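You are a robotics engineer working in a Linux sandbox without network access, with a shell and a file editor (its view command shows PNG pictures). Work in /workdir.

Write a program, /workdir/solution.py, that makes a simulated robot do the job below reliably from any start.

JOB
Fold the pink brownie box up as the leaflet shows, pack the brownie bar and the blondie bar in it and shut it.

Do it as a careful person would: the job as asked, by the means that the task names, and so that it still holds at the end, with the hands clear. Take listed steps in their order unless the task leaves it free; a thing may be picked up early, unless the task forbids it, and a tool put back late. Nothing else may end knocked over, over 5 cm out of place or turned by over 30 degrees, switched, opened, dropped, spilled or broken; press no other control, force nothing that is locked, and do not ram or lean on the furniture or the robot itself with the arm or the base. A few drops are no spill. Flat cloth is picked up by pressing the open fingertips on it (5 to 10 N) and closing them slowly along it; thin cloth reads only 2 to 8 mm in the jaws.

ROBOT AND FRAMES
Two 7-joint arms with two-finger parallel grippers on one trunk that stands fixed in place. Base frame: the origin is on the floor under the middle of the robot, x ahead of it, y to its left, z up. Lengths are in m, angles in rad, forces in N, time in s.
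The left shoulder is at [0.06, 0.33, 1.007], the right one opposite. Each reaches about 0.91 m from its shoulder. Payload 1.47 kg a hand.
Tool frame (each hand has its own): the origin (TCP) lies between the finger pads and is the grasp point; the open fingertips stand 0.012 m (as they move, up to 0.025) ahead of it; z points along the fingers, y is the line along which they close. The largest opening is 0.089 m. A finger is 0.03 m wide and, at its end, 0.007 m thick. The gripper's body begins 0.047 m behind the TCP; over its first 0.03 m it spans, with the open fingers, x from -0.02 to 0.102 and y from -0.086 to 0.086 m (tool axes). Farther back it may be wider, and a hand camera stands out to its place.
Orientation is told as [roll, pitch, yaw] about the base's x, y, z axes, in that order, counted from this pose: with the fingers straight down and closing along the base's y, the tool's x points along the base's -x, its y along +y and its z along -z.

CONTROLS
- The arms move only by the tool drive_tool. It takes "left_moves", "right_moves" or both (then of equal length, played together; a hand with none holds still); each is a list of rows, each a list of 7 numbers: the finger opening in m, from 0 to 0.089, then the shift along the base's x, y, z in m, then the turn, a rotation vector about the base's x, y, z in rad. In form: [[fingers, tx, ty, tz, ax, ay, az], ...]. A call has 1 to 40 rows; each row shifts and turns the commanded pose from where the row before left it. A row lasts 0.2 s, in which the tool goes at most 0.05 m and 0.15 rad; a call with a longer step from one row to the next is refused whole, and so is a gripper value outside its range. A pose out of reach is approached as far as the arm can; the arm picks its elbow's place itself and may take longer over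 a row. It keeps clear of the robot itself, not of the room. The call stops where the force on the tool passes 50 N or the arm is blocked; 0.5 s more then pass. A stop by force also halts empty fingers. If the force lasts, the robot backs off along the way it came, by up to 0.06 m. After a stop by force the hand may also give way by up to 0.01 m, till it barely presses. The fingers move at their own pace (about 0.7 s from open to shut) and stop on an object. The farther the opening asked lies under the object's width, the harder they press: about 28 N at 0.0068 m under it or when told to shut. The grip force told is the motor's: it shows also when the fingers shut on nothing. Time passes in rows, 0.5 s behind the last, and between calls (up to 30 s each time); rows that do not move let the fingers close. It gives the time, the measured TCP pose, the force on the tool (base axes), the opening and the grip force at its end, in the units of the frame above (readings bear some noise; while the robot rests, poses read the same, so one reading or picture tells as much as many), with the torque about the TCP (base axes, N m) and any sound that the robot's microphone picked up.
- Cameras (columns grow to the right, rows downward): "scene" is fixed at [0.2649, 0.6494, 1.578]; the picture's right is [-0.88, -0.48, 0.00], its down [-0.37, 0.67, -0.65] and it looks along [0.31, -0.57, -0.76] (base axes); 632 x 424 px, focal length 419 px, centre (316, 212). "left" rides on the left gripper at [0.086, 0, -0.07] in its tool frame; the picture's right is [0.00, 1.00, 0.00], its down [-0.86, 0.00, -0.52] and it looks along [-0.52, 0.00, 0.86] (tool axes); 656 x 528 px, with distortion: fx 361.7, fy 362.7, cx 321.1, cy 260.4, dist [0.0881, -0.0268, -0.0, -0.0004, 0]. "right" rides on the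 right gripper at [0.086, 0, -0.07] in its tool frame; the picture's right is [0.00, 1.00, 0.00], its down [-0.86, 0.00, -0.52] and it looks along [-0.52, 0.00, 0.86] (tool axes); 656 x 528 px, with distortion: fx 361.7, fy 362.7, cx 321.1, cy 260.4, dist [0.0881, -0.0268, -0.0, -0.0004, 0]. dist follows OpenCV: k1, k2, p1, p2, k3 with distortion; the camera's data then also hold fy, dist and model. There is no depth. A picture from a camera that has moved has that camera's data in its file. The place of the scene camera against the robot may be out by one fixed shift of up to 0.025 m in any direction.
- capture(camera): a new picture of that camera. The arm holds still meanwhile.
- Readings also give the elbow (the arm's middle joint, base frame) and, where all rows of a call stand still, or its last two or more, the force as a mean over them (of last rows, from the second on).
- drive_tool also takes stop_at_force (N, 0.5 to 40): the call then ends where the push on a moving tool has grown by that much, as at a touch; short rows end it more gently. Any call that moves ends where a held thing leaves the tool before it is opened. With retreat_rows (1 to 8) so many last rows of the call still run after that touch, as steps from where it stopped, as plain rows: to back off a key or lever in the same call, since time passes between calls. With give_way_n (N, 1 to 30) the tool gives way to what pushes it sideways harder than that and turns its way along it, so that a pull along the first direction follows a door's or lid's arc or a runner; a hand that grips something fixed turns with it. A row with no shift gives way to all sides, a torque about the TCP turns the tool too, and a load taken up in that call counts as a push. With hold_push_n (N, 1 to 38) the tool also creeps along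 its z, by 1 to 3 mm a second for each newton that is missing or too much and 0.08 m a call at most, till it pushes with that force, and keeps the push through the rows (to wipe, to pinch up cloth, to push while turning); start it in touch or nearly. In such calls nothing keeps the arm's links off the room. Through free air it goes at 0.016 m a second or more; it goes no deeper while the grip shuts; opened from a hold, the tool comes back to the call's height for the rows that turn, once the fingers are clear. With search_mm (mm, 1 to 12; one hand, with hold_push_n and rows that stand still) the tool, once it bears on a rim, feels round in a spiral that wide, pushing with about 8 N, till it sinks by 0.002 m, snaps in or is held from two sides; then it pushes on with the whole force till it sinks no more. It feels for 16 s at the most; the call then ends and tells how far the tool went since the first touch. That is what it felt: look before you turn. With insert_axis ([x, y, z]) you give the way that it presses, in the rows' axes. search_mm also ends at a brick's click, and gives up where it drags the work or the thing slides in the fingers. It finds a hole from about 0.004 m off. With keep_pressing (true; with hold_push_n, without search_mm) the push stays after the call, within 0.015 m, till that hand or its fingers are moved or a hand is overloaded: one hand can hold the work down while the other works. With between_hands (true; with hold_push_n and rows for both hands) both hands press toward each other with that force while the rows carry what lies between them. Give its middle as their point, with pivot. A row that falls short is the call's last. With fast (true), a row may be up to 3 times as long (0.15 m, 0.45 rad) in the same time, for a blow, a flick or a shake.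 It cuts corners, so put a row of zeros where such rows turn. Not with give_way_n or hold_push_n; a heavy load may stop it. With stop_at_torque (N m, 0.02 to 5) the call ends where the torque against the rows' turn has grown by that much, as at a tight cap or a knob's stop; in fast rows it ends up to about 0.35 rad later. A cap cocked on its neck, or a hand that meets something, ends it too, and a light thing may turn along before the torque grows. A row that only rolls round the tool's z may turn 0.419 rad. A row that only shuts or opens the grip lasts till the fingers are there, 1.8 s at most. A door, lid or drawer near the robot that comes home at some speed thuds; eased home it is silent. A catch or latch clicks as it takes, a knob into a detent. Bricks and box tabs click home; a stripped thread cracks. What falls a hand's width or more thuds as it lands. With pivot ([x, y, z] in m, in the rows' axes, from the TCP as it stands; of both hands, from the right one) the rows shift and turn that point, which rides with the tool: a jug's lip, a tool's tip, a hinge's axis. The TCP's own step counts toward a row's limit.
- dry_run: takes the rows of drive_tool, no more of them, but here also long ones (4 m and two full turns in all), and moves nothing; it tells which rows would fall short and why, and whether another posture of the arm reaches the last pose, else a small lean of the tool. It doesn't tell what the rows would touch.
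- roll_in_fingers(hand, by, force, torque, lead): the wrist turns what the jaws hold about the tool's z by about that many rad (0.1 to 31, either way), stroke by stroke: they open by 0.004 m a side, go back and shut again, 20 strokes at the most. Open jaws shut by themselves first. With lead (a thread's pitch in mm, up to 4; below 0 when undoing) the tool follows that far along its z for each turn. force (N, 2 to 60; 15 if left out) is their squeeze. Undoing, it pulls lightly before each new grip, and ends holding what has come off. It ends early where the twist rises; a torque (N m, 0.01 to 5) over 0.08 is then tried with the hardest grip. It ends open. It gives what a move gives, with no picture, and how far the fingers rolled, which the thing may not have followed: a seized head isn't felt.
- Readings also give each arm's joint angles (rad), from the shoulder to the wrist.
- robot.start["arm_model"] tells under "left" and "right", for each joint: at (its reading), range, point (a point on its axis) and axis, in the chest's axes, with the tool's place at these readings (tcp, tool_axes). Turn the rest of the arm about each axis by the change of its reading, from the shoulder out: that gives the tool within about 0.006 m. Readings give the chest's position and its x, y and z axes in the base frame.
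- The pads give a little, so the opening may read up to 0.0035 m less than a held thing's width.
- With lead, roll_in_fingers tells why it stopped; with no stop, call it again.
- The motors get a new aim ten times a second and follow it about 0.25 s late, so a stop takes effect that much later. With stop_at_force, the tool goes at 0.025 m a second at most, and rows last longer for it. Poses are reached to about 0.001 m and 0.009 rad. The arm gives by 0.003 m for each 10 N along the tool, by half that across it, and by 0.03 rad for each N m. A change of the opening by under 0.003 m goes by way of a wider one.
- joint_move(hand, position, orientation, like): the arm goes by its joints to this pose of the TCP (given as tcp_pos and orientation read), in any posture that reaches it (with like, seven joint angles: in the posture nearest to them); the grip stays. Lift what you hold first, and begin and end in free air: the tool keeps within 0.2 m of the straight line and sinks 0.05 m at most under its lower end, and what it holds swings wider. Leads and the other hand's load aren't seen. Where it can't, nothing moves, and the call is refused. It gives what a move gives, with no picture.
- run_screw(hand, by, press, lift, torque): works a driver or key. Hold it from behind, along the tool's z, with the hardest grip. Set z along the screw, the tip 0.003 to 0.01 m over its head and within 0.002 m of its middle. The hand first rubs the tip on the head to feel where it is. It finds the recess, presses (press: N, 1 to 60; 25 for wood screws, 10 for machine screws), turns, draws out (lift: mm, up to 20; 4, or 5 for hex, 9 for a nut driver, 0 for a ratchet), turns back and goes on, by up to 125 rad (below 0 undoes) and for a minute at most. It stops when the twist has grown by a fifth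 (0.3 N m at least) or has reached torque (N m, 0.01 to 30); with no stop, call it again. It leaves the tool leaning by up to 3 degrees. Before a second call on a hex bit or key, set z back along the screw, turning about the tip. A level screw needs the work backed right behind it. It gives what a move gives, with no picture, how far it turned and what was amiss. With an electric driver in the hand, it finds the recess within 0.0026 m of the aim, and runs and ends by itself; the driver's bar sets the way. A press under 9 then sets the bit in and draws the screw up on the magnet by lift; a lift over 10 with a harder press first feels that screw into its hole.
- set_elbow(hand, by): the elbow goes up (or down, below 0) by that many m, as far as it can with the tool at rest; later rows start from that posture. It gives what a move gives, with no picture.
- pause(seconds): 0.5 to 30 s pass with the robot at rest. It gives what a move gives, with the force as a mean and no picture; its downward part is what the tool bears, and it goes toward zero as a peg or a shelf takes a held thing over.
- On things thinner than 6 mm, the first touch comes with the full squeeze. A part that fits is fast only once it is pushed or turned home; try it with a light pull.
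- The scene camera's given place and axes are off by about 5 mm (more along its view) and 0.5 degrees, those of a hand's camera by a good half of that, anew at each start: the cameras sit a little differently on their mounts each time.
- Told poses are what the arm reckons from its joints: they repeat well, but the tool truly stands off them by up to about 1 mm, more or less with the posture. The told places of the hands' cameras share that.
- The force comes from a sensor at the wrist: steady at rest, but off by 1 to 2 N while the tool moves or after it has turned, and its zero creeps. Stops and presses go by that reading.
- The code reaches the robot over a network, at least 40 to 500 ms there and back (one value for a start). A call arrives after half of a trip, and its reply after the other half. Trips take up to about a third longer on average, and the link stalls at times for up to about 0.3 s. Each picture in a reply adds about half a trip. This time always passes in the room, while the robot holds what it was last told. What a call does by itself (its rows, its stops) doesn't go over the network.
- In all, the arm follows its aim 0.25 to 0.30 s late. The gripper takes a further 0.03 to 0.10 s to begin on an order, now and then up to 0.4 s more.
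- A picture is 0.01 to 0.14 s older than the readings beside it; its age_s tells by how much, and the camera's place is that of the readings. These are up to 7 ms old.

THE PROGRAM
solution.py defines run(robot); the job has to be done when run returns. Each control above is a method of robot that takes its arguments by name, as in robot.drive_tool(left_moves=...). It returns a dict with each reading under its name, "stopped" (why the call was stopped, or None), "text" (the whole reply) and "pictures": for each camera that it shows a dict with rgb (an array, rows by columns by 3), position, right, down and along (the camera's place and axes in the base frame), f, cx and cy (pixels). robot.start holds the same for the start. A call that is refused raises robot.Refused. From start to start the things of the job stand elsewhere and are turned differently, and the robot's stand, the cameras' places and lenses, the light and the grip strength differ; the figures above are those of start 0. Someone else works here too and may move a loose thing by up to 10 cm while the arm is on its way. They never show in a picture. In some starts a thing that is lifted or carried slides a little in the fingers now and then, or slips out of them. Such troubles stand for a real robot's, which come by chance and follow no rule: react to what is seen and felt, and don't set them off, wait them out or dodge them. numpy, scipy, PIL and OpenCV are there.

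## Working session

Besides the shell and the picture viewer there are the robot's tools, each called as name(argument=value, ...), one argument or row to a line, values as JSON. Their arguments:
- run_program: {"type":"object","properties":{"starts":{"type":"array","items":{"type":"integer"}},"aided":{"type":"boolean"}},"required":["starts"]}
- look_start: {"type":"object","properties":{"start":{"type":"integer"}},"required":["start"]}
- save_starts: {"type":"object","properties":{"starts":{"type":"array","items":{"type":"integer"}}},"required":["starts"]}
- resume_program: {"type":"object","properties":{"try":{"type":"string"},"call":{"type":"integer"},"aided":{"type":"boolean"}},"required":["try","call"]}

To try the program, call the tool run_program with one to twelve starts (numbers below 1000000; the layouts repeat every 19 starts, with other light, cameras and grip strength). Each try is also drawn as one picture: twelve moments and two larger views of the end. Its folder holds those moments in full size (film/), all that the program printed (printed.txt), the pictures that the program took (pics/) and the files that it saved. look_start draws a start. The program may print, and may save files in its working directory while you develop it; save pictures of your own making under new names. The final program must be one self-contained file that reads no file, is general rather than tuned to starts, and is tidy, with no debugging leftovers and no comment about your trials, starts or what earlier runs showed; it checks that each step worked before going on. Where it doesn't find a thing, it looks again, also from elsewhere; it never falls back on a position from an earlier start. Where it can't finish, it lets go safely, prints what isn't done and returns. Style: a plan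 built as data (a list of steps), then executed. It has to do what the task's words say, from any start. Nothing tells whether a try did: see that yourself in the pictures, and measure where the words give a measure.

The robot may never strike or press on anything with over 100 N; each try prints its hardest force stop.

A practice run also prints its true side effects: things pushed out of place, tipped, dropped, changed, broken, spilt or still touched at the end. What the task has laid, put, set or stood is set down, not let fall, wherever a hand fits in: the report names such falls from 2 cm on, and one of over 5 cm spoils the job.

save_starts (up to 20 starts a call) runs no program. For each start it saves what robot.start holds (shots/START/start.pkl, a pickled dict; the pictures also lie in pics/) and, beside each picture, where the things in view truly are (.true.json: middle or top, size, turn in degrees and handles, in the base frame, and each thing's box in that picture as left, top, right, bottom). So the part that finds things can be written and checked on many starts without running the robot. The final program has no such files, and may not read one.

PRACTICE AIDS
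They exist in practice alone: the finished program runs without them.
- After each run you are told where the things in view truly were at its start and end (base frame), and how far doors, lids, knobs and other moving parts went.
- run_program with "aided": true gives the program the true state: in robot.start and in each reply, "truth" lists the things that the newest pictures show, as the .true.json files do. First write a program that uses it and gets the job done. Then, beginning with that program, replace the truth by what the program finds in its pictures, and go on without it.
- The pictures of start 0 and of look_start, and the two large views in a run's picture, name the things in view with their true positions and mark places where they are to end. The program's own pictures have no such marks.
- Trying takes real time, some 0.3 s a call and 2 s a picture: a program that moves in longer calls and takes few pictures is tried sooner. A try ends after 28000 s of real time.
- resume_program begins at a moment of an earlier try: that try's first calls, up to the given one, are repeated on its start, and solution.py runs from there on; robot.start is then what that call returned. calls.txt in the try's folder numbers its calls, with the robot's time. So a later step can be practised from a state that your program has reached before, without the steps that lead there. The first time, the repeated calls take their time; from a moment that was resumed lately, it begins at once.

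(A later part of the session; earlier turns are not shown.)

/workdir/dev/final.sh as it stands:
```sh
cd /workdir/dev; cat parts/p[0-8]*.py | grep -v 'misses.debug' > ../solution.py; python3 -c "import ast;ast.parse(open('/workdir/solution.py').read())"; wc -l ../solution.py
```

run_program(
  starts=[128,137,147,120],
)

```text
start 128: the program ran to its end; ended at 76 s after 45 calls; force stops 0; side effects: none; picture: runs/095_start128/film.png
truly, at the start (base frame, m): pink brownie box middle [0.543, 0.181, 0.785], turned 39.0 degrees; brownie bar middle [0.497, -0.11, 0.8], turned -81.0 degrees; pink brownie box inside top [0.542, 0.182, 0.787], turned 39.0 degrees; blondie bar middle [0.586, -0.095, 0.8], turned -81.0 degrees; pink brownie box left back ear middle [0.399, 0.199, 0.785], turned to 0.0 degrees (shut 90.0, open 0.0); pink brownie box left lid wing middle [0.341, 0.286, 0.785], turned to 0.0 degrees (shut 90.0, open 0.0); pink brownie box back wall middle [0.477, 0.263, 0.785], turned to -0.0 degrees (shut 90.0, open 0.0); pink brownie box lid middle [0.413, 0.341, 0.785], turned to -0.0 degrees (shut 90.0, open 0.0); serving slab middle [0.541, -0.102, 0.787], turned -81.0 degrees; pink brownie box left side middle [0.465, 0.117, 0.785], turned to 0.0 degrees (shut 90.0, open 0.0); pink brownie box left front ear middle [0.533, 0.034, 0.785], turned to -0.0 degrees (shut 90.0, open 0.0); pink brownie box lid flap middle [0.353, 0.415, 0.785], turned to 0.0 degrees (shut 90.0, open 0.0); pink brownie box right back ear middle [0.555, 0.326, 0.785], turned to 0.0 degrees (shut 90.0, open 0.0); pink brownie box right lid wing middle [0.481, 0.4, 0.785], turned to 0.0 degrees (shut 90.0, open 0.0); pink brownie box right side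 middle [0.621, 0.245, 0.785], turned to -0.0 degrees (shut 90.0, open 0.0); pink brownie box front wall middle [0.61, 0.099, 0.785], turned to -0.0 degrees (shut 90.0, open 0.0)
truly, at the end (base frame, m): pink brownie box middle [0.492, 0.188, 0.785], turned -6.0 degrees; brownie bar middle [0.497, -0.11, 0.8], turned -81.0 degrees; pink brownie box inside top [0.493, 0.19, 0.787], turned -6.0 degrees; blondie bar middle [0.586, -0.095, 0.8], turned -81.0 degrees; pink brownie box front wall middle [0.481, 0.083, 0.785], turned to -0.0 degrees (shut 90.0, open 0.0); pink brownie box wall top middle [0.478, 0.056, 0.785], turned to 0.4 degrees (shut 90.0, open 0.0); pink brownie box inner wall middle [0.476, 0.029, 0.785], turned to 0.0 degrees (shut 90.0, open 0.0); pink brownie box back wall middle [0.504, 0.293, 0.785], turned to -0.0 degrees (shut 90.0, open 0.0); pink brownie box lid middle [0.514, 0.393, 0.785], turned to 0.0 degrees (shut 90.0, open 0.0); pink brownie box left front ear middle [0.381, 0.092, 0.785], turned to 0.0 degrees (shut 90.0, open 0.0); pink brownie box right lid wing middle [0.604, 0.387, 0.785], turned to 0.2 degrees (shut 90.0, open 0.0); pink brownie box right back ear middle [0.603, 0.282, 0.785], turned to 0.1 degrees (shut 90.0, open 0.0); pink brownie box left lid wing middle [0.425, 0.406, 0.785], turned to 0.2 degrees (shut 90.0, open 0.0); pink brownie box right front ear middle [0.581, 0.071, 0.785], turned to 0.0 degrees (shut 90.0, open 0.0); pink brownie box left back ear middle [0.404, 0.303, 0.785], turned to 0.1 degrees (shut 90.0, open 0.0); pink brownie box left side middle [0.392, 0.199, 0.785], turned to 0.0 degrees (shut 90.0, open 0.0)
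truly, parts that move: pink brownie box left back ear turns from 90 (shut) to 0 (open) degrees: 0 at the start, 0 to 0.1 on the way, 0.1 at the end; pink brownie box left lid wing turns from 90 (shut) to 0 (open) degrees: 0 at the start, 0 to 0.2 on the way, 0.2 at the end; pink brownie box back wall turns from 90 (shut) to 0 (open) degrees: -0 at the start, -0.1 to -0 on the way, -0 at the end; pink brownie box lid turns from 90 (shut) to 0 (open) degrees: -0 at the start, -0 to 0.1 on the way, 0 at the end; pink brownie box left side turns from 90 (shut) to 0 (open) degrees: 0 at the start, 0 to 0 on the way, 0 at the end; pink brownie box left front ear turns from 90 (shut) to 0 (open) degrees: -0 at the start, -0 to -0 on the way, 0 at the end; pink brownie box lid flap turns from 90 (shut) to 0 (open) degrees: 0 at the start, 0 to 0.1 on the way, 0.1 at the end; pink brownie box right back ear turns from 90 (shut) to 0 (open) degrees: 0 at the start, 0 to 0.1 on the way, 0.1 at the end
done

start 137: the program ran to its end; ended at 77 s after 35 calls; force stops 0; side effects: none; picture: runs/095_start137/film.png
truly, at the start (base frame, m): pink brownie box middle [0.489, 0.17, 0.785], turned 35.0 degrees; brownie bar middle [0.477, -0.096, 0.8], turned -85.0 degrees; pink brownie box inside top [0.488, 0.171, 0.787], turned 35.0 degrees; blondie bar middle [0.567, -0.088, 0.8], turned -85.0 degrees; pink brownie box back wall middle [0.429, 0.256, 0.785], turned to -0.0 degrees (shut 90.0, open 0.0); pink brownie box right back ear middle [0.511, 0.313, 0.785], turned to 0.0 degrees (shut 90.0, open 0.0); pink brownie box lid middle [0.371, 0.339, 0.785], turned to -0.0 degrees (shut 90.0, open 0.0); pink brownie box left back ear middle [0.346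, 0.198, 0.785], turned to 0.0 degrees (shut 90.0, open 0.0); pink brownie box right lid wing middle [0.443, 0.393, 0.785], turned to 0.0 degrees (shut 90.0, open 0.0); pink brownie box right side middle [0.572, 0.227, 0.785], turned to -0.0 degrees (shut 90.0, open 0.0); pink brownie box left lid wing middle [0.295, 0.289, 0.785], turned to 0.0 degrees (shut 90.0, open 0.0); pink brownie box left side middle [0.407, 0.112, 0.785], turned to 0.0 degrees (shut 90.0, open 0.0); serving slab middle [0.522, -0.092, 0.787], turned -85.0 degrees; pink brownie box lid flap middle [0.316, 0.417, 0.785], turned to 0.0 degrees (shut 90.0, open 0.0); pink brownie box front wall middle [0.55, 0.083, 0.785], turned to -0.0 degrees (shut 90.0, open 0.0); pink brownie box right front ear middle [0.633, 0.139, 0.785], turned to -0.0 degrees (shut 90.0, open 0.0)
truly, at the end (base frame, m): pink brownie box middle [0.498, 0.196, 0.785], turned -4.0 degrees; brownie bar middle [0.477, -0.096, 0.8], turned -85.0 degrees; pink brownie box inside top [0.498, 0.198, 0.787], turned -4.0 degrees; blondie bar middle [0.567, -0.088, 0.8], turned -85.0 degrees; pink brownie box front wall middle [0.49, 0.091, 0.785], turned to -0.0 degrees (shut 90.0, open 0.0); pink brownie box wall top middle [0.488, 0.064, 0.785], turned to 0.3 degrees (shut 90.0, open 0.0); pink brownie box back wall middle [0.505, 0.302, 0.785], turned to -0.0 degrees (shut 90.0, open 0.0); pink brownie box inner wall middle [0.486, 0.037, 0.785], turned to 0.0 degrees (shut 90.0, open 0.0); pink brownie box lid middle [0.513, 0.402, 0.785], turned to 0.0 degrees (shut 90.0, open 0.0); pink brownie box left front ear middle [0.39, 0.097, 0.785], turned to 0.0 degrees (shut 90.0, open 0.0); pink brownie box right lid wing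 middle [0.603, 0.399, 0.785], turned to 0.2 degrees (shut 90.0, open 0.0); pink brownie box right back ear middle [0.606, 0.294, 0.785], turned to 0.1 degrees (shut 90.0, open 0.0); pink brownie box left lid wing middle [0.423, 0.412, 0.785], turned to 0.2 degrees (shut 90.0, open 0.0); pink brownie box left back ear middle [0.405, 0.309, 0.785], turned to 0.1 degrees (shut 90.0, open 0.0); pink brownie box right front ear middle [0.59, 0.082, 0.785], turned to 0.0 degrees (shut 90.0, open 0.0); pink brownie box left side middle [0.397, 0.204, 0.785], turned to 0.1 degrees (shut 90.0, open 0.0)
truly, parts that move: pink brownie box back wall turns from 90 (shut) to 0 (open) degrees: -0 at the start, -0.1 to -0 on the way, -0 at the end; pink brownie box right back ear turns from 90 (shut) to 0 (open) degrees: 0 at the start, 0 to 0.1 on the way, 0.1 at the end; pink brownie box lid turns from 90 (shut) to 0 (open) degrees: -0 at the start, -0 to 0.1 on the way, 0 at the end; pink brownie box left back ear turns from 90 (shut) to 0 (open) degrees: 0 at the start, 0 to 0.1 on the way, 0.1 at the end; pink brownie box right lid wing turns from 90 (shut) to 0 (open) degrees: 0 at the start, 0 to 0.2 on the way, 0.2 at the end; pink brownie box right side turns from 90 (shut) to 0 (open) degrees: -0 at the start, -0 to -0 on the way, 0 at the end; pink brownie box left lid wing turns from 90 (shut) to 0 (open) degrees: 0 at the start, 0 to 0.2 on the way, 0.2 at the end; pink brownie box left side turns from 90 (shut) to 0 (open) degrees: 0 at the start, 0 to 0.1 on the way, 0.1 at the end
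done

start 147: the program ran to its end; ended at 85 s after 45 calls; force stops 0; side effects: none; picture: runs/095_start147/film.png
truly, at the start (base frame, m): pink brownie box middle [0.543, 0.181, 0.785], turned 39.0 degrees; brownie bar middle [0.497, -0.11, 0.8], turned -81.0 degrees; pink brownie box inside top [0.542, 0.182, 0.787], turned 39.0 degrees; blondie bar middle [0.586, -0.095, 0.8], turned -81.0 degrees; pink brownie box left back ear middle [0.399, 0.199, 0.785], turned to 0.0 degrees (shut 90.0, open 0.0); pink brownie box left lid wing middle [0.341, 0.286, 0.785], turned to 0.0 degrees (shut 90.0, open 0.0); pink brownie box back wall middle [0.477, 0.263, 0.785], turned to -0.0 degrees (shut 90.0, open 0.0); pink brownie box lid middle [0.413, 0.341, 0.785], turned to -0.0 degrees (shut 90.0, open 0.0); serving slab middle [0.541, -0.102, 0.787], turned -81.0 degrees; pink brownie box left side middle [0.465, 0.117, 0.785], turned to 0.0 degrees (shut 90.0, open 0.0); pink brownie box left front ear middle [0.533, 0.034, 0.785], turned to -0.0 degrees (shut 90.0, open 0.0); pink brownie box right back ear middle [0.555, 0.326, 0.785], turned to 0.0 degrees (shut 90.0, open 0.0); pink brownie box right lid wing middle [0.481, 0.4, 0.785], turned to 0.0 degrees (shut 90.0, open 0.0); pink brownie box lid flap middle [0.353, 0.415, 0.785], turned to 0.0 degrees (shut 90.0, open 0.0); pink brownie box right side middle [0.621, 0.245, 0.785], turned to -0.0 degrees (shut 90.0, open 0.0); pink brownie box front wall middle [0.61, 0.099, 0.785], turned to -0.0 degrees (shut 90.0, open 0.0)
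truly, at the end (base frame, m): pink brownie box middle [0.49, 0.186, 0.785], turned -7.0 degrees; brownie bar middle [0.497, -0.11, 0.8], turned -81.0 degrees; pink brownie box inside top [0.49, 0.187, 0.787], turned -7.0 degrees; blondie bar middle [0.586, -0.095, 0.8], turned -81.0 degrees; pink brownie box front wall middle [0.478, 0.081, 0.785], turned to -0.0 degrees (shut 90.0, open 0.0); pink brownie box wall top middle [0.474, 0.053, 0.785], turned to 0.3 degrees (shut 90.0, open 0.0); pink brownie box back wall middle [0.502, 0.291, 0.785], turned to -0.0 degrees (shut 90.0, open 0.0); pink brownie box inner wall middle [0.471, 0.027, 0.785], turned to 0.0 degrees (shut 90.0, open 0.0); pink brownie box lid middle [0.514, 0.391, 0.785], turned to 0.0 degrees (shut 90.0, open 0.0); pink brownie box left front ear middle [0.378, 0.091, 0.785], turned to 0.0 degrees (shut 90.0, open 0.0); pink brownie box right lid wing middle [0.604, 0.383, 0.785], turned to 0.2 degrees (shut 90.0, open 0.0); pink brownie box right front ear middle [0.577, 0.067, 0.785], turned to 0.0 degrees (shut 90.0, open 0.0); pink brownie box right back ear middle [0.602, 0.278, 0.785], turned to 0.0 degrees (shut 90.0, open 0.0); pink brownie box left lid wing middle [0.425, 0.404, 0.785], turned to 0.2 degrees (shut 90.0, open 0.0); pink brownie box left back ear middle [0.402, 0.302, 0.785], turned to 0.0 degrees (shut 90.0, open 0.0); pink brownie box left side middle [0.39, 0.197, 0.785], turned to 0.0 degrees (shut 90.0, open 0.0)
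truly, parts that move: pink brownie box left back ear turns from 90 (shut) to 0 (open) degrees: 0 at the start, 0 to 0 on the way, 0 at the end; pink brownie box left lid wing turns from 90 (shut) to 0 (open) degrees: 0 at the start, 0 to 0.2 on the way, 0.2 at the end; pink brownie box back wall turns from 90 (shut) to 0 (open) degrees: -0 at the start, -0.1 to -0 on the way, -0 at the end; pink brownie box lid turns from 90 (shut) to 0 (open) degrees: -0 at the start, -0 to 0.1 on the way, 0 at the end; pink brownie box left side turns from 90 (shut) to 0 (open) degrees: 0 at the start, 0 to 0 on the way, 0 at the end; pink brownie box left front ear turns from 90 (shut) to 0 (open) degrees: -0 at the start, -0 to -0 on the way, 0 at the end; pink brownie box right back ear turns from 90 (shut) to 0 (open) degrees: 0 at the start, 0 to 0 on the way, 0 at the end; pink brownie box right lid wing turns from 90 (shut) to 0 (open) degrees: 0 at the start, 0 to 0.2 on the way, 0.2 at the end
done

start 120: the program ran to its end; ended at 77 s after 40 calls; force stops 0; side effects: none; picture: runs/095_start120/film.png
truly, at the start (base frame, m): pink brownie box middle [0.65, 0.122, 0.785], turned 11.0 degrees; brownie bar middle [0.602, -0.159, 0.8], turned -93.0 degrees; pink brownie box inside top [0.649, 0.124, 0.787], turned 11.0 degrees; blondie bar middle [0.692, -0.163, 0.8], turned -93.0 degrees; pink brownie box left back ear middle [0.531, 0.206, 0.785], turned to 0.0 degrees (shut 90.0, open 0.0); pink brownie box left side middle [0.551, 0.103, 0.785], turned to -0.0 degrees (shut 90.0, open 0.0); pink brownie box left lid wing middle [0.52, 0.31, 0.785], turned to 0.0 degrees (shut 90.0, open 0.0); pink brownie box back wall middle [0.629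, 0.226, 0.785], turned to -0.0 degrees (shut 90.0, open 0.0); serving slab middle [0.647, -0.161, 0.787], turned -93.0 degrees; pink brownie box lid middle [0.61, 0.325, 0.785], turned to 0.0 degrees (shut 90.0, open 0.0); pink brownie box left front ear middle [0.572, -0.003, 0.785], turned to -0.0 degrees (shut 90.0, open 0.0); pink brownie box lid flap middle [0.591, 0.419, 0.785], turned to 0.0 degrees (shut 90.0, open 0.0); pink brownie box front wall middle [0.67, 0.018, 0.785], turned to -0.0 degrees (shut 90.0, open 0.0); pink brownie box inner wall middle [0.68, -0.035, 0.785], turned to 0.0 degrees (shut 90.0, open 0.0); pink brownie box right back ear middle [0.728, 0.245, 0.785], turned to 0.0 degrees (shut 90.0, open 0.0); pink brownie box wall top middle [0.675, -0.009, 0.785], turned to -0.0 degrees (shut 90.0, open 0.0)
truly, at the end (base frame, m): pink brownie box middle [0.493, 0.149, 0.785], turned -7.0 degrees; brownie bar middle [0.602, -0.159, 0.8], turned -93.0 degrees; pink brownie box inside top [0.493, 0.151, 0.787], turned -7.0 degrees; blondie bar middle [0.692, -0.163, 0.8], turned -93.0 degrees; pink brownie box front wall middle [0.479, 0.044, 0.785], turned to 0.0 degrees (shut 90.0, open 0.0); pink brownie box wall top middle [0.475, 0.017, 0.785], turned to 0.4 degrees (shut 90.0, open 0.0); pink brownie box inner wall middle [0.472, -0.01, 0.785], turned to -0.0 degrees (shut 90.0, open 0.0); pink brownie box back wall middle [0.506, 0.254, 0.785], turned to -0.0 degrees (shut 90.0, open 0.0); pink brownie box lid middle [0.519, 0.354, 0.785], turned to 0.0 degrees (shut 90.0, open 0.0); pink brownie box left front ear middle [0.379, 0.056, 0.785], turned to 0.0 degrees (shut 90.0, open 0.0); pink brownie box left lid wing middle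 [0.43, 0.369, 0.785], turned to 0.3 degrees (shut 90.0, open 0.0); pink brownie box right lid wing middle [0.609, 0.345, 0.785], turned to 0.2 degrees (shut 90.0, open 0.0); pink brownie box right front ear middle [0.578, 0.03, 0.785], turned to 0.0 degrees (shut 90.0, open 0.0); pink brownie box left back ear middle [0.407, 0.267, 0.785], turned to 0.0 degrees (shut 90.0, open 0.0); pink brownie box right back ear middle [0.606, 0.241, 0.785], turned to 0.0 degrees (shut 90.0, open 0.0); pink brownie box left side middle [0.393, 0.162, 0.785], turned to 0.0 degrees (shut 90.0, open 0.0)
truly, parts that move: pink brownie box left back ear turns from 90 (shut) to 0 (open) degrees: 0 at the start, 0 to 0 on the way, 0 at the end; pink brownie box left side turns from 90 (shut) to 0 (open) degrees: -0 at the start, -0 to -0 on the way, 0 at the end; pink brownie box left lid wing turns from 90 (shut) to 0 (open) degrees: 0 at the start, 0 to 0.3 on the way, 0.3 at the end; pink brownie box back wall turns from 90 (shut) to 0 (open) degrees: -0 at the start, -0.1 to -0 on the way, -0 at the end; pink brownie box lid turns from 90 (shut) to 0 (open) degrees: 0 at the start, 0 to 0.1 on the way, 0 at the end; pink brownie box left front ear turns from 90 (shut) to 0 (open) degrees: -0 at the start, -0 to -0 on the way, 0 at the end; pink brownie box lid flap turns from 90 (shut) to 0 (open) degrees: 0 at the start, 0 to 0 on the way, 0 at the end; pink brownie box front wall turns from 90 (shut) to 0 (open) degrees: -0 at the start, -0 to -0 on the way, 0 at the end
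done
```

```bash
cd /workdir; cp dev/solution_093.py solution.py; cd runs; for d in 095_start*; do echo $d; sed -n '/STEP 1 /,/STEP 2 /p' $d/log.txt | cut -c1-130 | grep -v "rise\| 29\.[0-9]\]\| 30\.[0-9]\]" | head -30; done
```

```text
095_start120
STEP 1 slide the blank to where both hands reach it
  SEE at[651.9 122.4 784.1]11.4 {}  [(148, 152), (148, 152)]
53 #27 drag l[0.5 154.3 2.4]g0 F[1 -0 5] r[-0.2 -105.6 4.6]g0 F[-2 -1 10]
64 #29 drag l[-110.9 209.7 2.5]g0 F[2 1 7] r[-205.2 -35.6 4.5]g0 F[4 -2 8]
  SEE at[508.3 147.1 784.1]-5.4 {}  [(272, 274), (272, 273)]
  SEE at[508.4 147.2 784.1]-5.3 {}  [(151, 156), (151, 156)]
72 #36 drag l[0.6 154.2 2.4]g0 F[-0 0 5] r[-0.2 -104.5 4.3]g0 F[0 0 10]
74 #37 drag l[-10.8 155.5 2.3]g0 F[2 0 5] r[-22.6 -104.3 4.4]g0 F[4 -1 9]
  SEE at[494.4 150.2 784.1]-7.3 {}  [(279, 284), (279, 284)]
DONE done
095_start128
STEP 1 slide the blank to where both hands reach it
  SEE at[544.7 178.2 784.1]38.8 {}  [(161, 163), (161, 163)]
44 #24 drag l[0.4 155.5 2.6]g0 F[-1 2 7] r[-0.2 -105.4 3.1]g0 F[-0 1 7]
54 #26 drag l[78.8 142.5 2.4]g0 F[-2 5 10] r[-124.2 -25.7 2.9]g0 F[2 -0 7]
  SEE at[514.7 181.2 784.1]6.3 {}  [(31, 225), (280, 285)]
  SEE at[514.7 180.6 784.1]6.3 {}  [(154, 161), (154, 161)]
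62 #33 drag l[0.3 155.4 2.6]g0 F[-2 1 6] r[-0 -105.6 2.7]g0 F[0 1 9]
66 #34 drag l[15.5 157.6 2.4]g0 F[-4 1 7] r[-51.9 -95.9 2.7]g0 F[3 -0 9]
  SEE at[499.  184.3 784.1]-3.9 {}  [(265, 274), (264, 273)]
  SEE at[499.1 184.3 784.1]-3.9 {}  [(160, 168), (160, 168)]
72 #41 drag l[0.2 155.3 2.6]g0 F[-4 0 7] r[0.1 -105.4 2.9]g0 F[0 1 9]
74 #42 drag l[2 155.7 2.4]g0 F[-3 1 6] r[-15.1 -106.2 2.8]g0 F[3 1 8]
  SEE at[492.5 185.4 784.1]-6.5 {}  [(272, 278), (272, 278)]
DONE done
095_start137
STEP 1 slide the blank to where both hands reach it
  SEE at[488.  168.  784.4]34.7 {}  [(159, 159), (159, 159)]
53 #23 drag l[-0.1 155.1 2.4]g0 F[-2 -0 8] r[0.4 -105.1 2.8]g0 F[0 -1 5]
60 #24 drag l[131.1 131.9 2.4]g0 F[-4 2 11] r[-57.1 -50.2 2.8]g0 F[3 -3 5]
  SEE at[504.2 192.7 784.4]1.3 {}  [(275, 283), (275, 284)]
  SEE at[504.2 192.7 784.4]1.3 {}  [(166, 170), (166, 170)]
70 #31 drag l[-0.6 155.1 2.3]g0 F[-1 -1 6] r[-0.6 -104.6 2.7]g0 F[1 1 7]
73 #32 drag l[11.1 155.9 2.6]g0 F[-3 -0 6] r[-31.1 -102 2.9]g0 F[5 -2 8]
  SEE at[497.  194.1 784.4]-4.6 {}  [(272, 285), (272, 286)]
DONE done
095_start147
STEP 1 slide the blank to where both hands reach it
  SEE at[545.5 180.9 784.2]39.3 {}  [(155, 158), (155, 158)]
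49 #24 drag l[0 154.9 2.6]g0 F[0 1 6] r[0.6 -105.3 2.9]g0 F[1 0 8]
60 #26 drag l[77.4 139.9 2.2]g0 F[-3 5 9] r[-126.4 -25.4 3]g0 F[2 -3 8]
  SEE at[511.3 181.4 784.2]3.3 {}  [(38, 214), (281, 283)]
  SEE at[511.1 182.2 784.2]3.2 {}  [(159, 163), (159, 163)]
68 #33 drag l[0.2 154.8 2.4]g0 F[-3 1 5] r[-0.2 -104.9 2.8]g0 F[-1 -0 10]
72 #34 drag l[9.2 155.6 2.4]g0 F[-5 2 6] r[-41.8 -100.5 2.8]g0 F[5 -2 9]
  SEE at[498.1 184.4 784.2]-4.3 {}  [(267, 269), (267, 269)]
  SEE at[498.  184.6 784.2]-4.4 {}  [(158, 162), (158, 162)]
80 #41 drag l[-0 154.4 2.6]g0 F[-2 0 4] r[0.8 -105.7 2.8]g0 F[1 1 10]
82 #42 drag l[1.9 154.4 2.5]g0 F[-4 1 5] r[-12.3 -106.8 3]g0 F[4 -1 10]
  SEE at[491.6 185.4 784.2]-6.7 {}  [(269, 270), (269, 270)]
DONE done
```

```bash
cd /workdir/dev; sh final.sh; cp -r parts parts_096; cp ../solution.py solution_096.py; diff solution_093.py solution_096.py
```

```text
1380 ../solution.py
927c927,928
<         """Slides the blank under the fingertips of both hands, lightly and slowly so that it does not jolt."""
---
>         """Slides the blank under the fingertips of both hands, lightly and slowly so that it does not jolt.
>         The hand with the longer way presses harder, so that the blank can turn about the other."""
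934c935,936
<         self.go(**{hand: pressing(spot, 7) for hand, spot in spots.items()})
---
>         ways = {hand: np.linalg.norm(self.place.out(spot.tip) - frame.out(spot.tip)) for hand, spot in spots.items()}
>         self.go(**{hand: pressing(spot, 2 + 10 * ways[hand] / sum(ways.values())) for hand, spot in spots.items()})
```

run_program(
  starts=[141,143,144,149,156,157,158,161,164,165,166,185],
)

```text
start 141: the program ran to its end; ended at 552 s after 281 calls; force stops 0; side effects: none; picture: runs/096_start141/film.png
truly, at the start (base frame, m): pink brownie box middle [0.483, 0.143, 0.785], turned 6.0 degrees; brownie bar middle [0.514, -0.141, 0.8], turned -82.0 degrees; pink brownie box inside top [0.483, 0.145, 0.787], turned 6.0 degrees; blondie bar middle [0.603, -0.129, 0.8], turned -82.0 degrees; pink brownie box left side middle [0.383, 0.132, 0.785], turned to -0.0 degrees (shut 90.0, open 0.0); pink brownie box left back ear middle [0.372, 0.237, 0.785], turned to 0.0 degrees (shut 90.0, open 0.0); pink brownie box back wall middle [0.471, 0.249, 0.785], turned to -0.0 degrees (shut 90.0, open 0.0); pink brownie box left front ear middle [0.396, 0.025, 0.785], turned to -0.0 degrees (shut 90.0, open 0.0); pink brownie box left lid wing middle [0.37, 0.341, 0.785], turned to 0.0 degrees (shut 90.0, open 0.0); pink brownie box front wall middle [0.495, 0.038, 0.785], turned to -0.0 degrees (shut 90.0, open 0.0); pink brownie box lid middle [0.46, 0.348, 0.785], turned to 0.0 degrees (shut 90.0, open 0.0); pink brownie box wall top middle [0.498, 0.011, 0.785], turned to -0.0 degrees (shut 90.0, open 0.0); pink brownie box right side middle [0.583, 0.155, 0.785], turned to -0.0 degrees (shut 90.0, open 0.0); pink brownie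 box inner wall middle [0.501, -0.016, 0.785], turned to 0.0 degrees (shut 90.0, open 0.0); pink brownie box right back ear middle [0.571, 0.259, 0.785], turned to 0.0 degrees (shut 90.0, open 0.0); pink brownie box right front ear middle [0.595, 0.048, 0.785], turned to -0.0 degrees (shut 90.0, open 0.0)
truly, at the end (base frame, m): pink brownie box middle [0.494, 0.095, 0.785], turned -3.0 degrees; pink brownie box inside top [0.494, 0.096, 0.787], turned -3.0 degrees; pink brownie box wall top middle [0.489, 0.016, 0.833], turned to 91.1 degrees (shut 90.0, open 0.0); pink brownie box front wall middle [0.489, 0.013, 0.809], turned to 89.4 degrees (shut 90.0, open 0.0); pink brownie box inner wall middle [0.489, 0.02, 0.809], turned to 88.1 degrees (shut 90.0, open 0.0); pink brownie box left front ear middle [0.441, 0.019, 0.809], turned to 89.6 degrees (shut 90.0, open 0.0); pink brownie box lid flap middle [0.489, 0.024, 0.81], turned to 90.4 degrees (shut 90.0, open 0.0); pink brownie box lid middle [0.494, 0.099, 0.831], turned to 90.8 degrees (shut 90.0, open 0.0); pink brownie box left lid wing middle [0.421, 0.101, 0.813], turned to 87.7 degrees (shut 90.0, open 0.0); pink brownie box left side middle [0.417, 0.099, 0.809], turned to 89.3 degrees (shut 90.0, open 0.0); pink brownie box right lid wing middle [0.566, 0.092, 0.813], turned to 87.7 degrees (shut 90.0, open 0.0); pink brownie box right side middle [0.57, 0.09, 0.809], turned to 89.3 degrees (shut 90.0, open 0.0); serving slab middle [0.559, -0.135, 0.787], turned -82.0 degrees; pink brownie box back wall middle [0.498, 0.176, 0.809], turned to 90.6 degrees (shut 90.0, open 0.0); leaflet middle [0.845, 0.156, 0.916], turned -79.0 degrees
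truly, parts that move: pink brownie box left side turns from 90 (shut) to 0 (open) degrees: -0 at the start, -0 to 134.1 on the way, 89.3 at the end; pink brownie box left back ear turns from 90 (shut) to 0 (open) degrees: 0 at the start, -0.1 to 160.1 on the way, 91.5 at the end; pink brownie box back wall turns from 90 (shut) to 0 (open) degrees: -0 at the start, -0.1 to 90.6 on the way, 90.6 at the end; pink brownie box left front ear turns from 90 (shut) to 0 (open) degrees: -0 at the start, -0.1 to 157.9 on the way, 89.6 at the end; pink brownie box left lid wing turns from 90 (shut) to 0 (open) degrees: 0 at the start, 0 to 106 on the way, 87.7 at the end; pink brownie box front wall turns from 90 (shut) to 0 (open) degrees: -0 at the start, -0 to 90.6 on the way, 89.4 at the end; pink brownie box lid turns from 90 (shut) to 0 (open) degrees: 0 at the start, -0.8 to 90.8 on the way, 90.8 at the end; pink brownie box wall top turns from 90 (shut) to 0 (open) degrees: -0 at the start, -0 to 98.2 on the way, 91.1 at the end
The box is folded, packed and shut.

start 143: the program ran to its end; ended at 552 s after 283 calls; force stops 0; side effects: none; picture: runs/096_start143/film.png
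truly, at the start (base frame, m): pink brownie box middle [0.577, 0.105, 0.785], turned 26.0 degrees; brownie bar middle [0.671, -0.232, 0.8], turned 92.0 degrees; pink brownie box inside top [0.576, 0.107, 0.787], turned 26.0 degrees; blondie bar middle [0.581, -0.234, 0.8], turned 92.0 degrees; pink brownie box left back ear middle [0.441, 0.157, 0.785], turned to 0.0 degrees (shut 90.0, open 0.0); pink brownie box left side middle [0.486, 0.062, 0.785], turned to -0.0 degrees (shut 90.0, open 0.0); pink brownie box left lid wing middle [0.405, 0.255, 0.785], turned to 0.0 degrees (shut 90.0, open 0.0); pink brownie box back wall middle [0.531, 0.201, 0.785], turned to -0.0 degrees (shut 90.0, open 0.0); pink brownie box left front ear middle [0.533, -0.035, 0.785], turned to -0.0 degrees (shut 90.0, open 0.0); pink brownie box lid middle [0.488, 0.291, 0.785], turned to -0.0 degrees (shut 90.0, open 0.0); pink brownie box front wall middle [0.623, 0.01, 0.785], turned to -0.0 degrees (shut 90.0, open 0.0); pink brownie box wall top middle [0.634, -0.015, 0.785], turned to -0.0 degrees (shut 90.0, open 0.0); pink brownie box right back ear middle [0.622, 0.244, 0.785], turned to 0.0 degrees (shut 90.0, open 0.0); pink brownie box inner wall middle [0.646, -0.039, 0.785], turned to 0.0 degrees (shut 90.0, open 0.0); pink brownie box right side middle [0.668, 0.149, 0.785], turned to -0.0 degrees (shut 90.0, open 0.0); serving slab middle [0.626, -0.233, 0.787], turned 92.0 degrees
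truly, at the end (base frame, m): pink brownie box middle [0.495, 0.095, 0.785], turned -2.0 degrees; pink brownie box inside top [0.495, 0.096, 0.787], turned -2.0 degrees; pink brownie box wall top middle [0.493, 0.016, 0.833], turned to 91.3 degrees (shut 90.0, open 0.0); pink brownie box front wall middle [0.493, 0.013, 0.809], turned to 89.4 degrees (shut 90.0, open 0.0); pink brownie box left front ear middle [0.445, 0.018, 0.809], turned to 89.6 degrees (shut 90.0, open 0.0); pink brownie box inner wall middle [0.493, 0.02, 0.809], turned to 87.8 degrees (shut 90.0, open 0.0); pink brownie box lid flap middle [0.493, 0.023, 0.81], turned to 89.4 degrees (shut 90.0, open 0.0); pink brownie box lid middle [0.495, 0.099, 0.831], turned to 90.9 degrees (shut 90.0, open 0.0); pink brownie box left lid wing middle [0.423, 0.099, 0.813], turned to 87.7 degrees (shut 90.0, open 0.0); pink brownie box left side middle [0.419, 0.097, 0.809], turned to 89.3 degrees (shut 90.0, open 0.0); pink brownie box right lid wing middle [0.568, 0.094, 0.813], turned to 87.7 degrees (shut 90.0, open 0.0); pink brownie box right side middle [0.572, 0.092, 0.809], turned to 89.3 degrees (shut 90.0, open 0.0); pink brownie box back wall middle [0.498, 0.176, 0.809], turned to 90.5 degrees (shut 90.0, open 0.0); serving slab middle [0.626, -0.233, 0.787], turned 92.0 degrees; leaflet middle [0.857, -0.043, 0.916], turned -94.0 degrees; bundled apron middle [0.568, 0.652, 0.844], turned -82.0 degrees
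truly, parts that move: pink brownie box left back ear turns from 90 (shut) to 0 (open) degrees: 0 at the start, 0 to 160.2 on the way, 91.4 at the end; pink brownie box left side turns from 90 (shut) to 0 (open) degrees: -0 at the start, -0 to 130.3 on the way, 89.3 at the end; pink brownie box left lid wing turns from 90 (shut) to 0 (open) degrees: 0 at the start, 0 to 106.3 on the way, 87.7 at the end; pink brownie box back wall turns from 90 (shut) to 0 (open) degrees: -0 at the start, -0.1 to 90.5 on the way, 90.5 at the end; pink brownie box left front ear turns from 90 (shut) to 0 (open) degrees: -0 at the start, -0 to 161.8 on the way, 89.6 at the end; pink brownie box lid turns from 90 (shut) to 0 (open) degrees: -0 at the start, -0.9 to 90.9 on the way, 90.9 at the end; pink brownie box front wall turns from 90 (shut) to 0 (open) degrees: -0 at the start, -0 to 90.6 on the way, 89.4 at the end; pink brownie box wall top turns from 90 (shut) to 0 (open) degrees: -0 at the start, -0 to 98.3 on the way, 91.3 at the end
The box is folded, packed and shut.

start 144: the program ran to its end; ended at 534 s after 274 calls; force stops 0; side effects: none; picture: runs/096_start144/film.png
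truly, at the start (base frame, m): pink brownie box middle [0.599, 0.259, 0.785], turned -35.0 degrees; brownie bar middle [0.722, -0.091, 0.8], turned 114.0 degrees; pink brownie box inside top [0.6, 0.26, 0.787], turned -35.0 degrees; blondie bar middle [0.64, -0.128, 0.8], turned 114.0 degrees; serving slab middle [0.681, -0.109, 0.787], turned 114.0 degrees; pink brownie box left front ear middle [0.455, 0.229, 0.785], turned to -0.0 degrees (shut 90.0, open 0.0); pink brownie box inner wall middle [0.507, 0.128, 0.785], turned to 0.0 degrees (shut 90.0, open 0.0); pink brownie box wall top middle [0.523, 0.15, 0.785], turned to -0.0 degrees (shut 90.0, open 0.0); pink brownie box front wall middle [0.539, 0.172, 0.785], turned to -0.0 degrees (shut 90.0, open 0.0); pink brownie box right front ear middle [0.62, 0.113, 0.785], turned to -0.0 degrees (shut 90.0, open 0.0); pink brownie box left side middle [0.517, 0.317, 0.785], turned to -0.0 degrees (shut 90.0, open 0.0)
truly, at the end (base frame, m): pink brownie box middle [0.496, 0.089, 0.785], turned -4.0 degrees; pink brownie box inside top [0.496, 0.091, 0.787], turned -4.0 degrees; pink brownie box wall top middle [0.49, 0.011, 0.833], turned to 89.4 degrees (shut 90.0, open 0.0); pink brownie box front wall middle [0.49, 0.007, 0.809], turned to 89.4 degrees (shut 90.0, open 0.0); pink brownie box left front ear middle [0.442, 0.014, 0.809], turned to 89.6 degrees (shut 90.0, open 0.0); pink brownie box inner wall middle [0.49, 0.014, 0.809], turned to 89.7 degrees (shut 90.0, open 0.0); pink brownie box lid flap middle [0.49, 0.018, 0.81], turned to 89.6 degrees (shut 90.0, open 0.0); pink brownie box lid middle [0.496, 0.093, 0.831], turned to 90.8 degrees (shut 90.0, open 0.0); pink brownie box left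 lid wing middle [0.423, 0.096, 0.813], turned to 87.7 degrees (shut 90.0, open 0.0); pink brownie box left side middle [0.419, 0.095, 0.809], turned to 89.3 degrees (shut 90.0, open 0.0); pink brownie box right lid wing middle [0.568, 0.085, 0.813], turned to 87.7 degrees (shut 90.0, open 0.0); pink brownie box right side middle [0.572, 0.083, 0.809], turned to 89.3 degrees (shut 90.0, open 0.0); pink brownie box back wall middle [0.502, 0.17, 0.809], turned to 90.5 degrees (shut 90.0, open 0.0); serving slab middle [0.681, -0.109, 0.787], turned 114.0 degrees
truly, parts that move: pink brownie box left front ear turns from 90 (shut) to 0 (open) degrees: -0 at the start, -0.3 to 158.8 on the way, 89.6 at the end; pink brownie box inner wall turns from 90 (shut) to 0 (open) degrees: 0 at the start, 0 to 108.2 on the way, 89.7 at the end; pink brownie box wall top turns from 90 (shut) to 0 (open) degrees: -0 at the start, -0 to 97.8 on the way, 89.4 at the end; pink brownie box front wall turns from 90 (shut) to 0 (open) degrees: -0 at the start, -0.1 to 90.5 on the way, 89.4 at the end; pink brownie box right front ear turns from 90 (shut) to 0 (open) degrees: -0 at the start, -1.1 to 159.8 on the way, 89.6 at the end; pink brownie box left side turns from 90 (shut) to 0 (open) degrees: -0 at the start, -0 to 134.1 on the way, 89.3 at the end; pink brownie box left back ear turns from 90 (shut) to 0 (open) degrees: 0 at the start, -0.1 to 159.3 on the way, 90.8 at the end; pink brownie box right side turns from 90 (shut) to 0 (open) degrees: -0 at the start, -0 to 134.8 on the way, 89.3 at the end
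The box is folded, packed and shut.

start 149: the program ran to its end; ended at 530 s after 280 calls; force stops 0; side effects: none; picture: runs/096_start149/film.png
truly, at the start (base frame, m): pink brownie box middle [0.573, 0.157, 0.785], turned -19.0 degrees; brownie bar middle [0.472, -0.169, 0.8], turned -88.0 degrees; pink brownie box inside top [0.574, 0.159, 0.787], turned -19.0 degrees; blondie bar middle [0.562, -0.166, 0.8], turned -88.0 degrees; pink brownie box left side middle [0.478, 0.191, 0.785], turned to -0.0 degrees (shut 90.0, open 0.0); pink brownie box left front ear middle [0.443, 0.089, 0.785], turned to -0.0 degrees (shut 90.0, open 0.0); pink brownie box left back ear middle [0.513, 0.29, 0.785], turned to 0.0 degrees (shut 90.0, open 0.0); pink brownie box front wall middle [0.538, 0.058, 0.785], turned to -0.0 degrees (shut 90.0, open 0.0); pink brownie box wall top middle [0.529, 0.032, 0.785], turned to -0.0 degrees (shut 90.0, open 0.0); pink brownie box inner wall middle [0.52, 0.006, 0.785], turned to 0.0 degrees (shut 90.0, open 0.0); pink brownie box back wall middle [0.608, 0.257, 0.785], turned to -0.0 degrees (shut 90.0, open 0.0); serving slab middle [0.517, -0.167, 0.787], turned -88.0 degrees; pink brownie box right side middle [0.668, 0.124, 0.785], turned to -0.0 degrees (shut 90.0, open 0.0); pink brownie box left lid wing middle [0.557, 0.385, 0.785], turned to 0.0 degrees (shut 90.0, open 0.0); pink brownie box right front ear middle [0.632, 0.023, 0.785], turned to -0.0 degrees (shut 90.0, open 0.0); pink brownie box lid middle [0.642, 0.352, 0.785], turned to 0.0 degrees (shut 90.0, open 0.0)
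truly, at the end (base frame, m): pink brownie box middle [0.493, 0.094, 0.785], turned -3.0 degrees; pink brownie box inside top [0.493, 0.096, 0.787], turned -3.0 degrees; pink brownie box wall top middle [0.488, 0.016, 0.833], turned to 90.5 degrees (shut 90.0, open 0.0); pink brownie box front wall middle [0.488, 0.012, 0.809], turned to 89.4 degrees (shut 90.0, open 0.0); pink brownie box left front ear middle [0.441, 0.018, 0.809], turned to 89.6 degrees (shut 90.0, open 0.0); pink brownie box inner wall middle [0.488, 0.019, 0.809], turned to 88.6 degrees (shut 90.0, open 0.0); pink brownie box lid flap middle [0.489, 0.023, 0.81], turned to 90.9 degrees (shut 90.0, open 0.0); pink brownie box lid middle [0.493, 0.098, 0.831], turned to 90.7 degrees (shut 90.0, open 0.0); pink brownie box left lid wing middle [0.42, 0.1, 0.813], turned to 87.7 degrees (shut 90.0, open 0.0); pink brownie box left side middle [0.416, 0.098, 0.809], turned to 89.3 degrees (shut 90.0, open 0.0); pink brownie box right lid wing middle [0.566, 0.091, 0.813], turned to 87.7 degrees (shut 90.0, open 0.0); pink brownie box right side middle [0.57, 0.089, 0.809], turned to 89.3 degrees (shut 90.0, open 0.0); serving slab middle [0.517, -0.167, 0.787], turned -88.0 degrees; pink brownie box back wall middle [0.498, 0.175, 0.809], turned to 90.6 degrees (shut 90.0, open 0.0); leaflet middle [0.817, 0.109, 0.916], turned -98.0 degrees
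truly, parts that move: pink brownie box left side turns from 90 (shut) to 0 (open) degrees: -0 at the start, -0 to 134.3 on the way, 89.3 at the end; pink brownie box left front ear turns from 90 (shut) to 0 (open) degrees: -0 at the start, -0.3 to 162 on the way, 89.6 at the end; pink brownie box left back ear turns from 90 (shut) to 0 (open) degrees: 0 at the start, -0.3 to 163.9 on the way, 93.4 at the end; pink brownie box front wall turns from 90 (shut) to 0 (open) degrees: -0 at the start, -0 to 90.6 on the way, 89.4 at the end; pink brownie box wall top turns from 90 (shut) to 0 (open) degrees: -0 at the start, -0 to 98.2 on the way, 90.5 at the end; pink brownie box inner wall turns from 90 (shut) to 0 (open) degrees: 0 at the start, 0 to 109.1 on the way, 88.6 at the end; pink brownie box back wall turns from 90 (shut) to 0 (open) degrees: -0 at the start, -0.1 to 90.6 on the way, 90.6 at the end; pink brownie box right side turns from 90 (shut) to 0 (open) degrees: -0 at the start, -0 to 134.5 on the way, 89.3 at the end
The box is folded, packed and shut.

start 156: the program ran to its end; ended at 554 s after 280 calls; force stops 0; side effects: none; picture: runs/096_start156/film.png
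truly, at the start (base frame, m): pink brownie box middle [0.489, 0.17, 0.785], turned 35.0 degrees; brownie bar middle [0.477, -0.096, 0.8], turned -85.0 degrees; pink brownie box inside top [0.488, 0.171, 0.787], turned 35.0 degrees; blondie bar middle [0.567, -0.088, 0.8], turned -85.0 degrees; pink brownie box right back ear middle [0.511, 0.313, 0.785], turned to 0.0 degrees (shut 90.0, open 0.0); pink brownie box right side middle [0.572, 0.227, 0.785], turned to -0.0 degrees (shut 90.0, open 0.0); pink brownie box right lid wing middle [0.443, 0.393, 0.785], turned to 0.0 degrees (shut 90.0, open 0.0); pink brownie box back wall middle [0.429, 0.256, 0.785], turned to -0.0 degrees (shut 90.0, open 0.0); serving slab middle [0.522, -0.092, 0.787], turned -85.0 degrees; pink brownie box lid middle [0.371, 0.339, 0.785], turned to -0.0 degrees (shut 90.0, open 0.0); pink brownie box right front ear middle [0.633, 0.139, 0.785], turned to -0.0 degrees (shut 90.0, open 0.0); pink brownie box left front ear middle [0.468, 0.024, 0.785], turned to -0.0 degrees (shut 90.0, open 0.0); pink brownie box front wall middle [0.55, 0.083, 0.785], turned to -0.0 degrees (shut 90.0, open 0.0); pink brownie box left back ear middle [0.346, 0.198, 0.785], turned to 0.0 degrees (shut 90.0, open 0.0); pink brownie box lid flap middle [0.316, 0.417, 0.785], turned to 0.0 degrees (shut 90.0, open 0.0); pink brownie box left side middle [0.407, 0.112, 0.785], turned to 0.0 degrees (shut 90.0, open 0.0)
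truly, at the end (base frame, m): pink brownie box middle [0.494, 0.097, 0.785], turned -2.0 degrees; pink brownie box inside top [0.494, 0.098, 0.787], turned -2.0 degrees; pink brownie box wall top middle [0.491, 0.018, 0.833], turned to 90.0 degrees (shut 90.0, open 0.0); pink brownie box front wall middle [0.491, 0.015, 0.809], turned to 89.4 degrees (shut 90.0, open 0.0); pink brownie box lid flap middle [0.491, 0.025, 0.811], turned to 90.0 degrees (shut 90.0, open 0.0); pink brownie box left front ear middle [0.443, 0.02, 0.809], turned to 89.6 degrees (shut 90.0, open 0.0); pink brownie box inner wall middle [0.491, 0.022, 0.809], turned to 89.1 degrees (shut 90.0, open 0.0); pink brownie box lid middle [0.494, 0.101, 0.832], turned to 90.3 degrees (shut 90.0, open 0.0); serving slab middle [0.522, -0.092, 0.787], turned -85.0 degrees; pink brownie box left lid wing middle [0.421, 0.101, 0.813], turned to 87.7 degrees (shut 90.0, open 0.0); pink brownie box left side middle [0.417, 0.1, 0.809], turned to 89.2 degrees (shut 90.0, open 0.0); pink brownie box right lid wing middle [0.567, 0.095, 0.813], turned to 87.7 degrees (shut 90.0, open 0.0); pink brownie box right side middle [0.571, 0.093, 0.809], turned to 89.2 degrees (shut 90.0, open 0.0); pink brownie box back wall middle [0.498, 0.178, 0.809], turned to 90.6 degrees (shut 90.0, open 0.0); leaflet middle [0.887, 0.039, 0.916], turned -94.0 degrees
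truly, parts that move: pink brownie box right back ear turns from 90 (shut) to 0 (open) degrees: 0 at the start, -0.1 to 160.1 on the way, 91.4 at the end; pink brownie box right side turns from 90 (shut) to 0 (open) degrees: -0 at the start, -0 to 134.2 on the way, 89.2 at the end; pink brownie box right lid wing turns from 90 (shut) to 0 (open) degrees: 0 at the start, 0 to 104.7 on the way, 87.7 at the end; pink brownie box back wall turns from 90 (shut) to 0 (open) degrees: -0 at the start, -0.1 to 90.6 on the way, 90.6 at the end; pink brownie box lid turns from 90 (shut) to 0 (open) degrees: -0 at the start, -0.9 to 90.3 on the way, 90.3 at the end; pink brownie box right front ear turns from 90 (shut) to 0 (open) degrees: -0 at the start, -0.1 to 156.3 on the way, 89.6 at the end; pink brownie box left front ear turns from 90 (shut) to 0 (open) degrees: -0 at the start, -0 to 160.4 on the way, 89.6 at the end; pink brownie box front wall turns from 90 (shut) to 0 (open) degrees: -0 at the start, -0 to 90.6 on the way, 89.4 at the end
The box is folded, packed and shut.

start 157: the program ran to its end; ended at 626 s after 273 calls; force stops 0; side effects: none; picture: runs/096_start157/film.png
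truly, at the start (base frame, m): pink brownie box middle [0.471, 0.205, 0.785], turned 3.0 degrees; brownie bar middle [0.664, -0.125, 0.8], turned 72.0 degrees; pink brownie box inside top [0.471, 0.207, 0.787], turned 3.0 degrees; blondie bar middle [0.579, -0.098, 0.8], turned 72.0 degrees; pink brownie box left side middle [0.371, 0.201, 0.785], turned to 0.0 degrees (shut 90.0, open 0.0); pink brownie box left back ear middle [0.366, 0.306, 0.785], turned to 0.0 degrees (shut 90.0, open 0.0); pink brownie box back wall middle [0.467, 0.311, 0.785], turned to -0.0 degrees (shut 90.0, open 0.0); pink brownie box left front ear middle [0.376, 0.093, 0.785], turned to -0.0 degrees (shut 90.0, open 0.0); pink brownie box front wall middle [0.476, 0.1, 0.785], turned to -0.0 degrees (shut 90.0, open 0.0); pink brownie box wall top middle [0.478, 0.072, 0.785], turned to -0.0 degrees (shut 90.0, open 0.0); pink brownie box right side middle [0.572, 0.21, 0.785], turned to -0.0 degrees (shut 90.0, open 0.0); pink brownie box inner wall middle [0.479, 0.045, 0.785], turned to 0.0 degrees (shut 90.0, open 0.0); pink brownie box right back ear middle [0.567, 0.315, 0.785], turned to 0.0 degrees (shut 90.0, open 0.0); pink brownie box left lid wing middle [0.371, 0.41, 0.785], turned to 0.0 degrees (shut 90.0, open 0.0); pink brownie box right front ear middle [0.577, 0.103, 0.785], turned to -0.0 degrees (shut 90.0, open 0.0); pink brownie box lid middle [0.462, 0.411, 0.785], turned to 0.0 degrees (shut 90.0, open 0.0)
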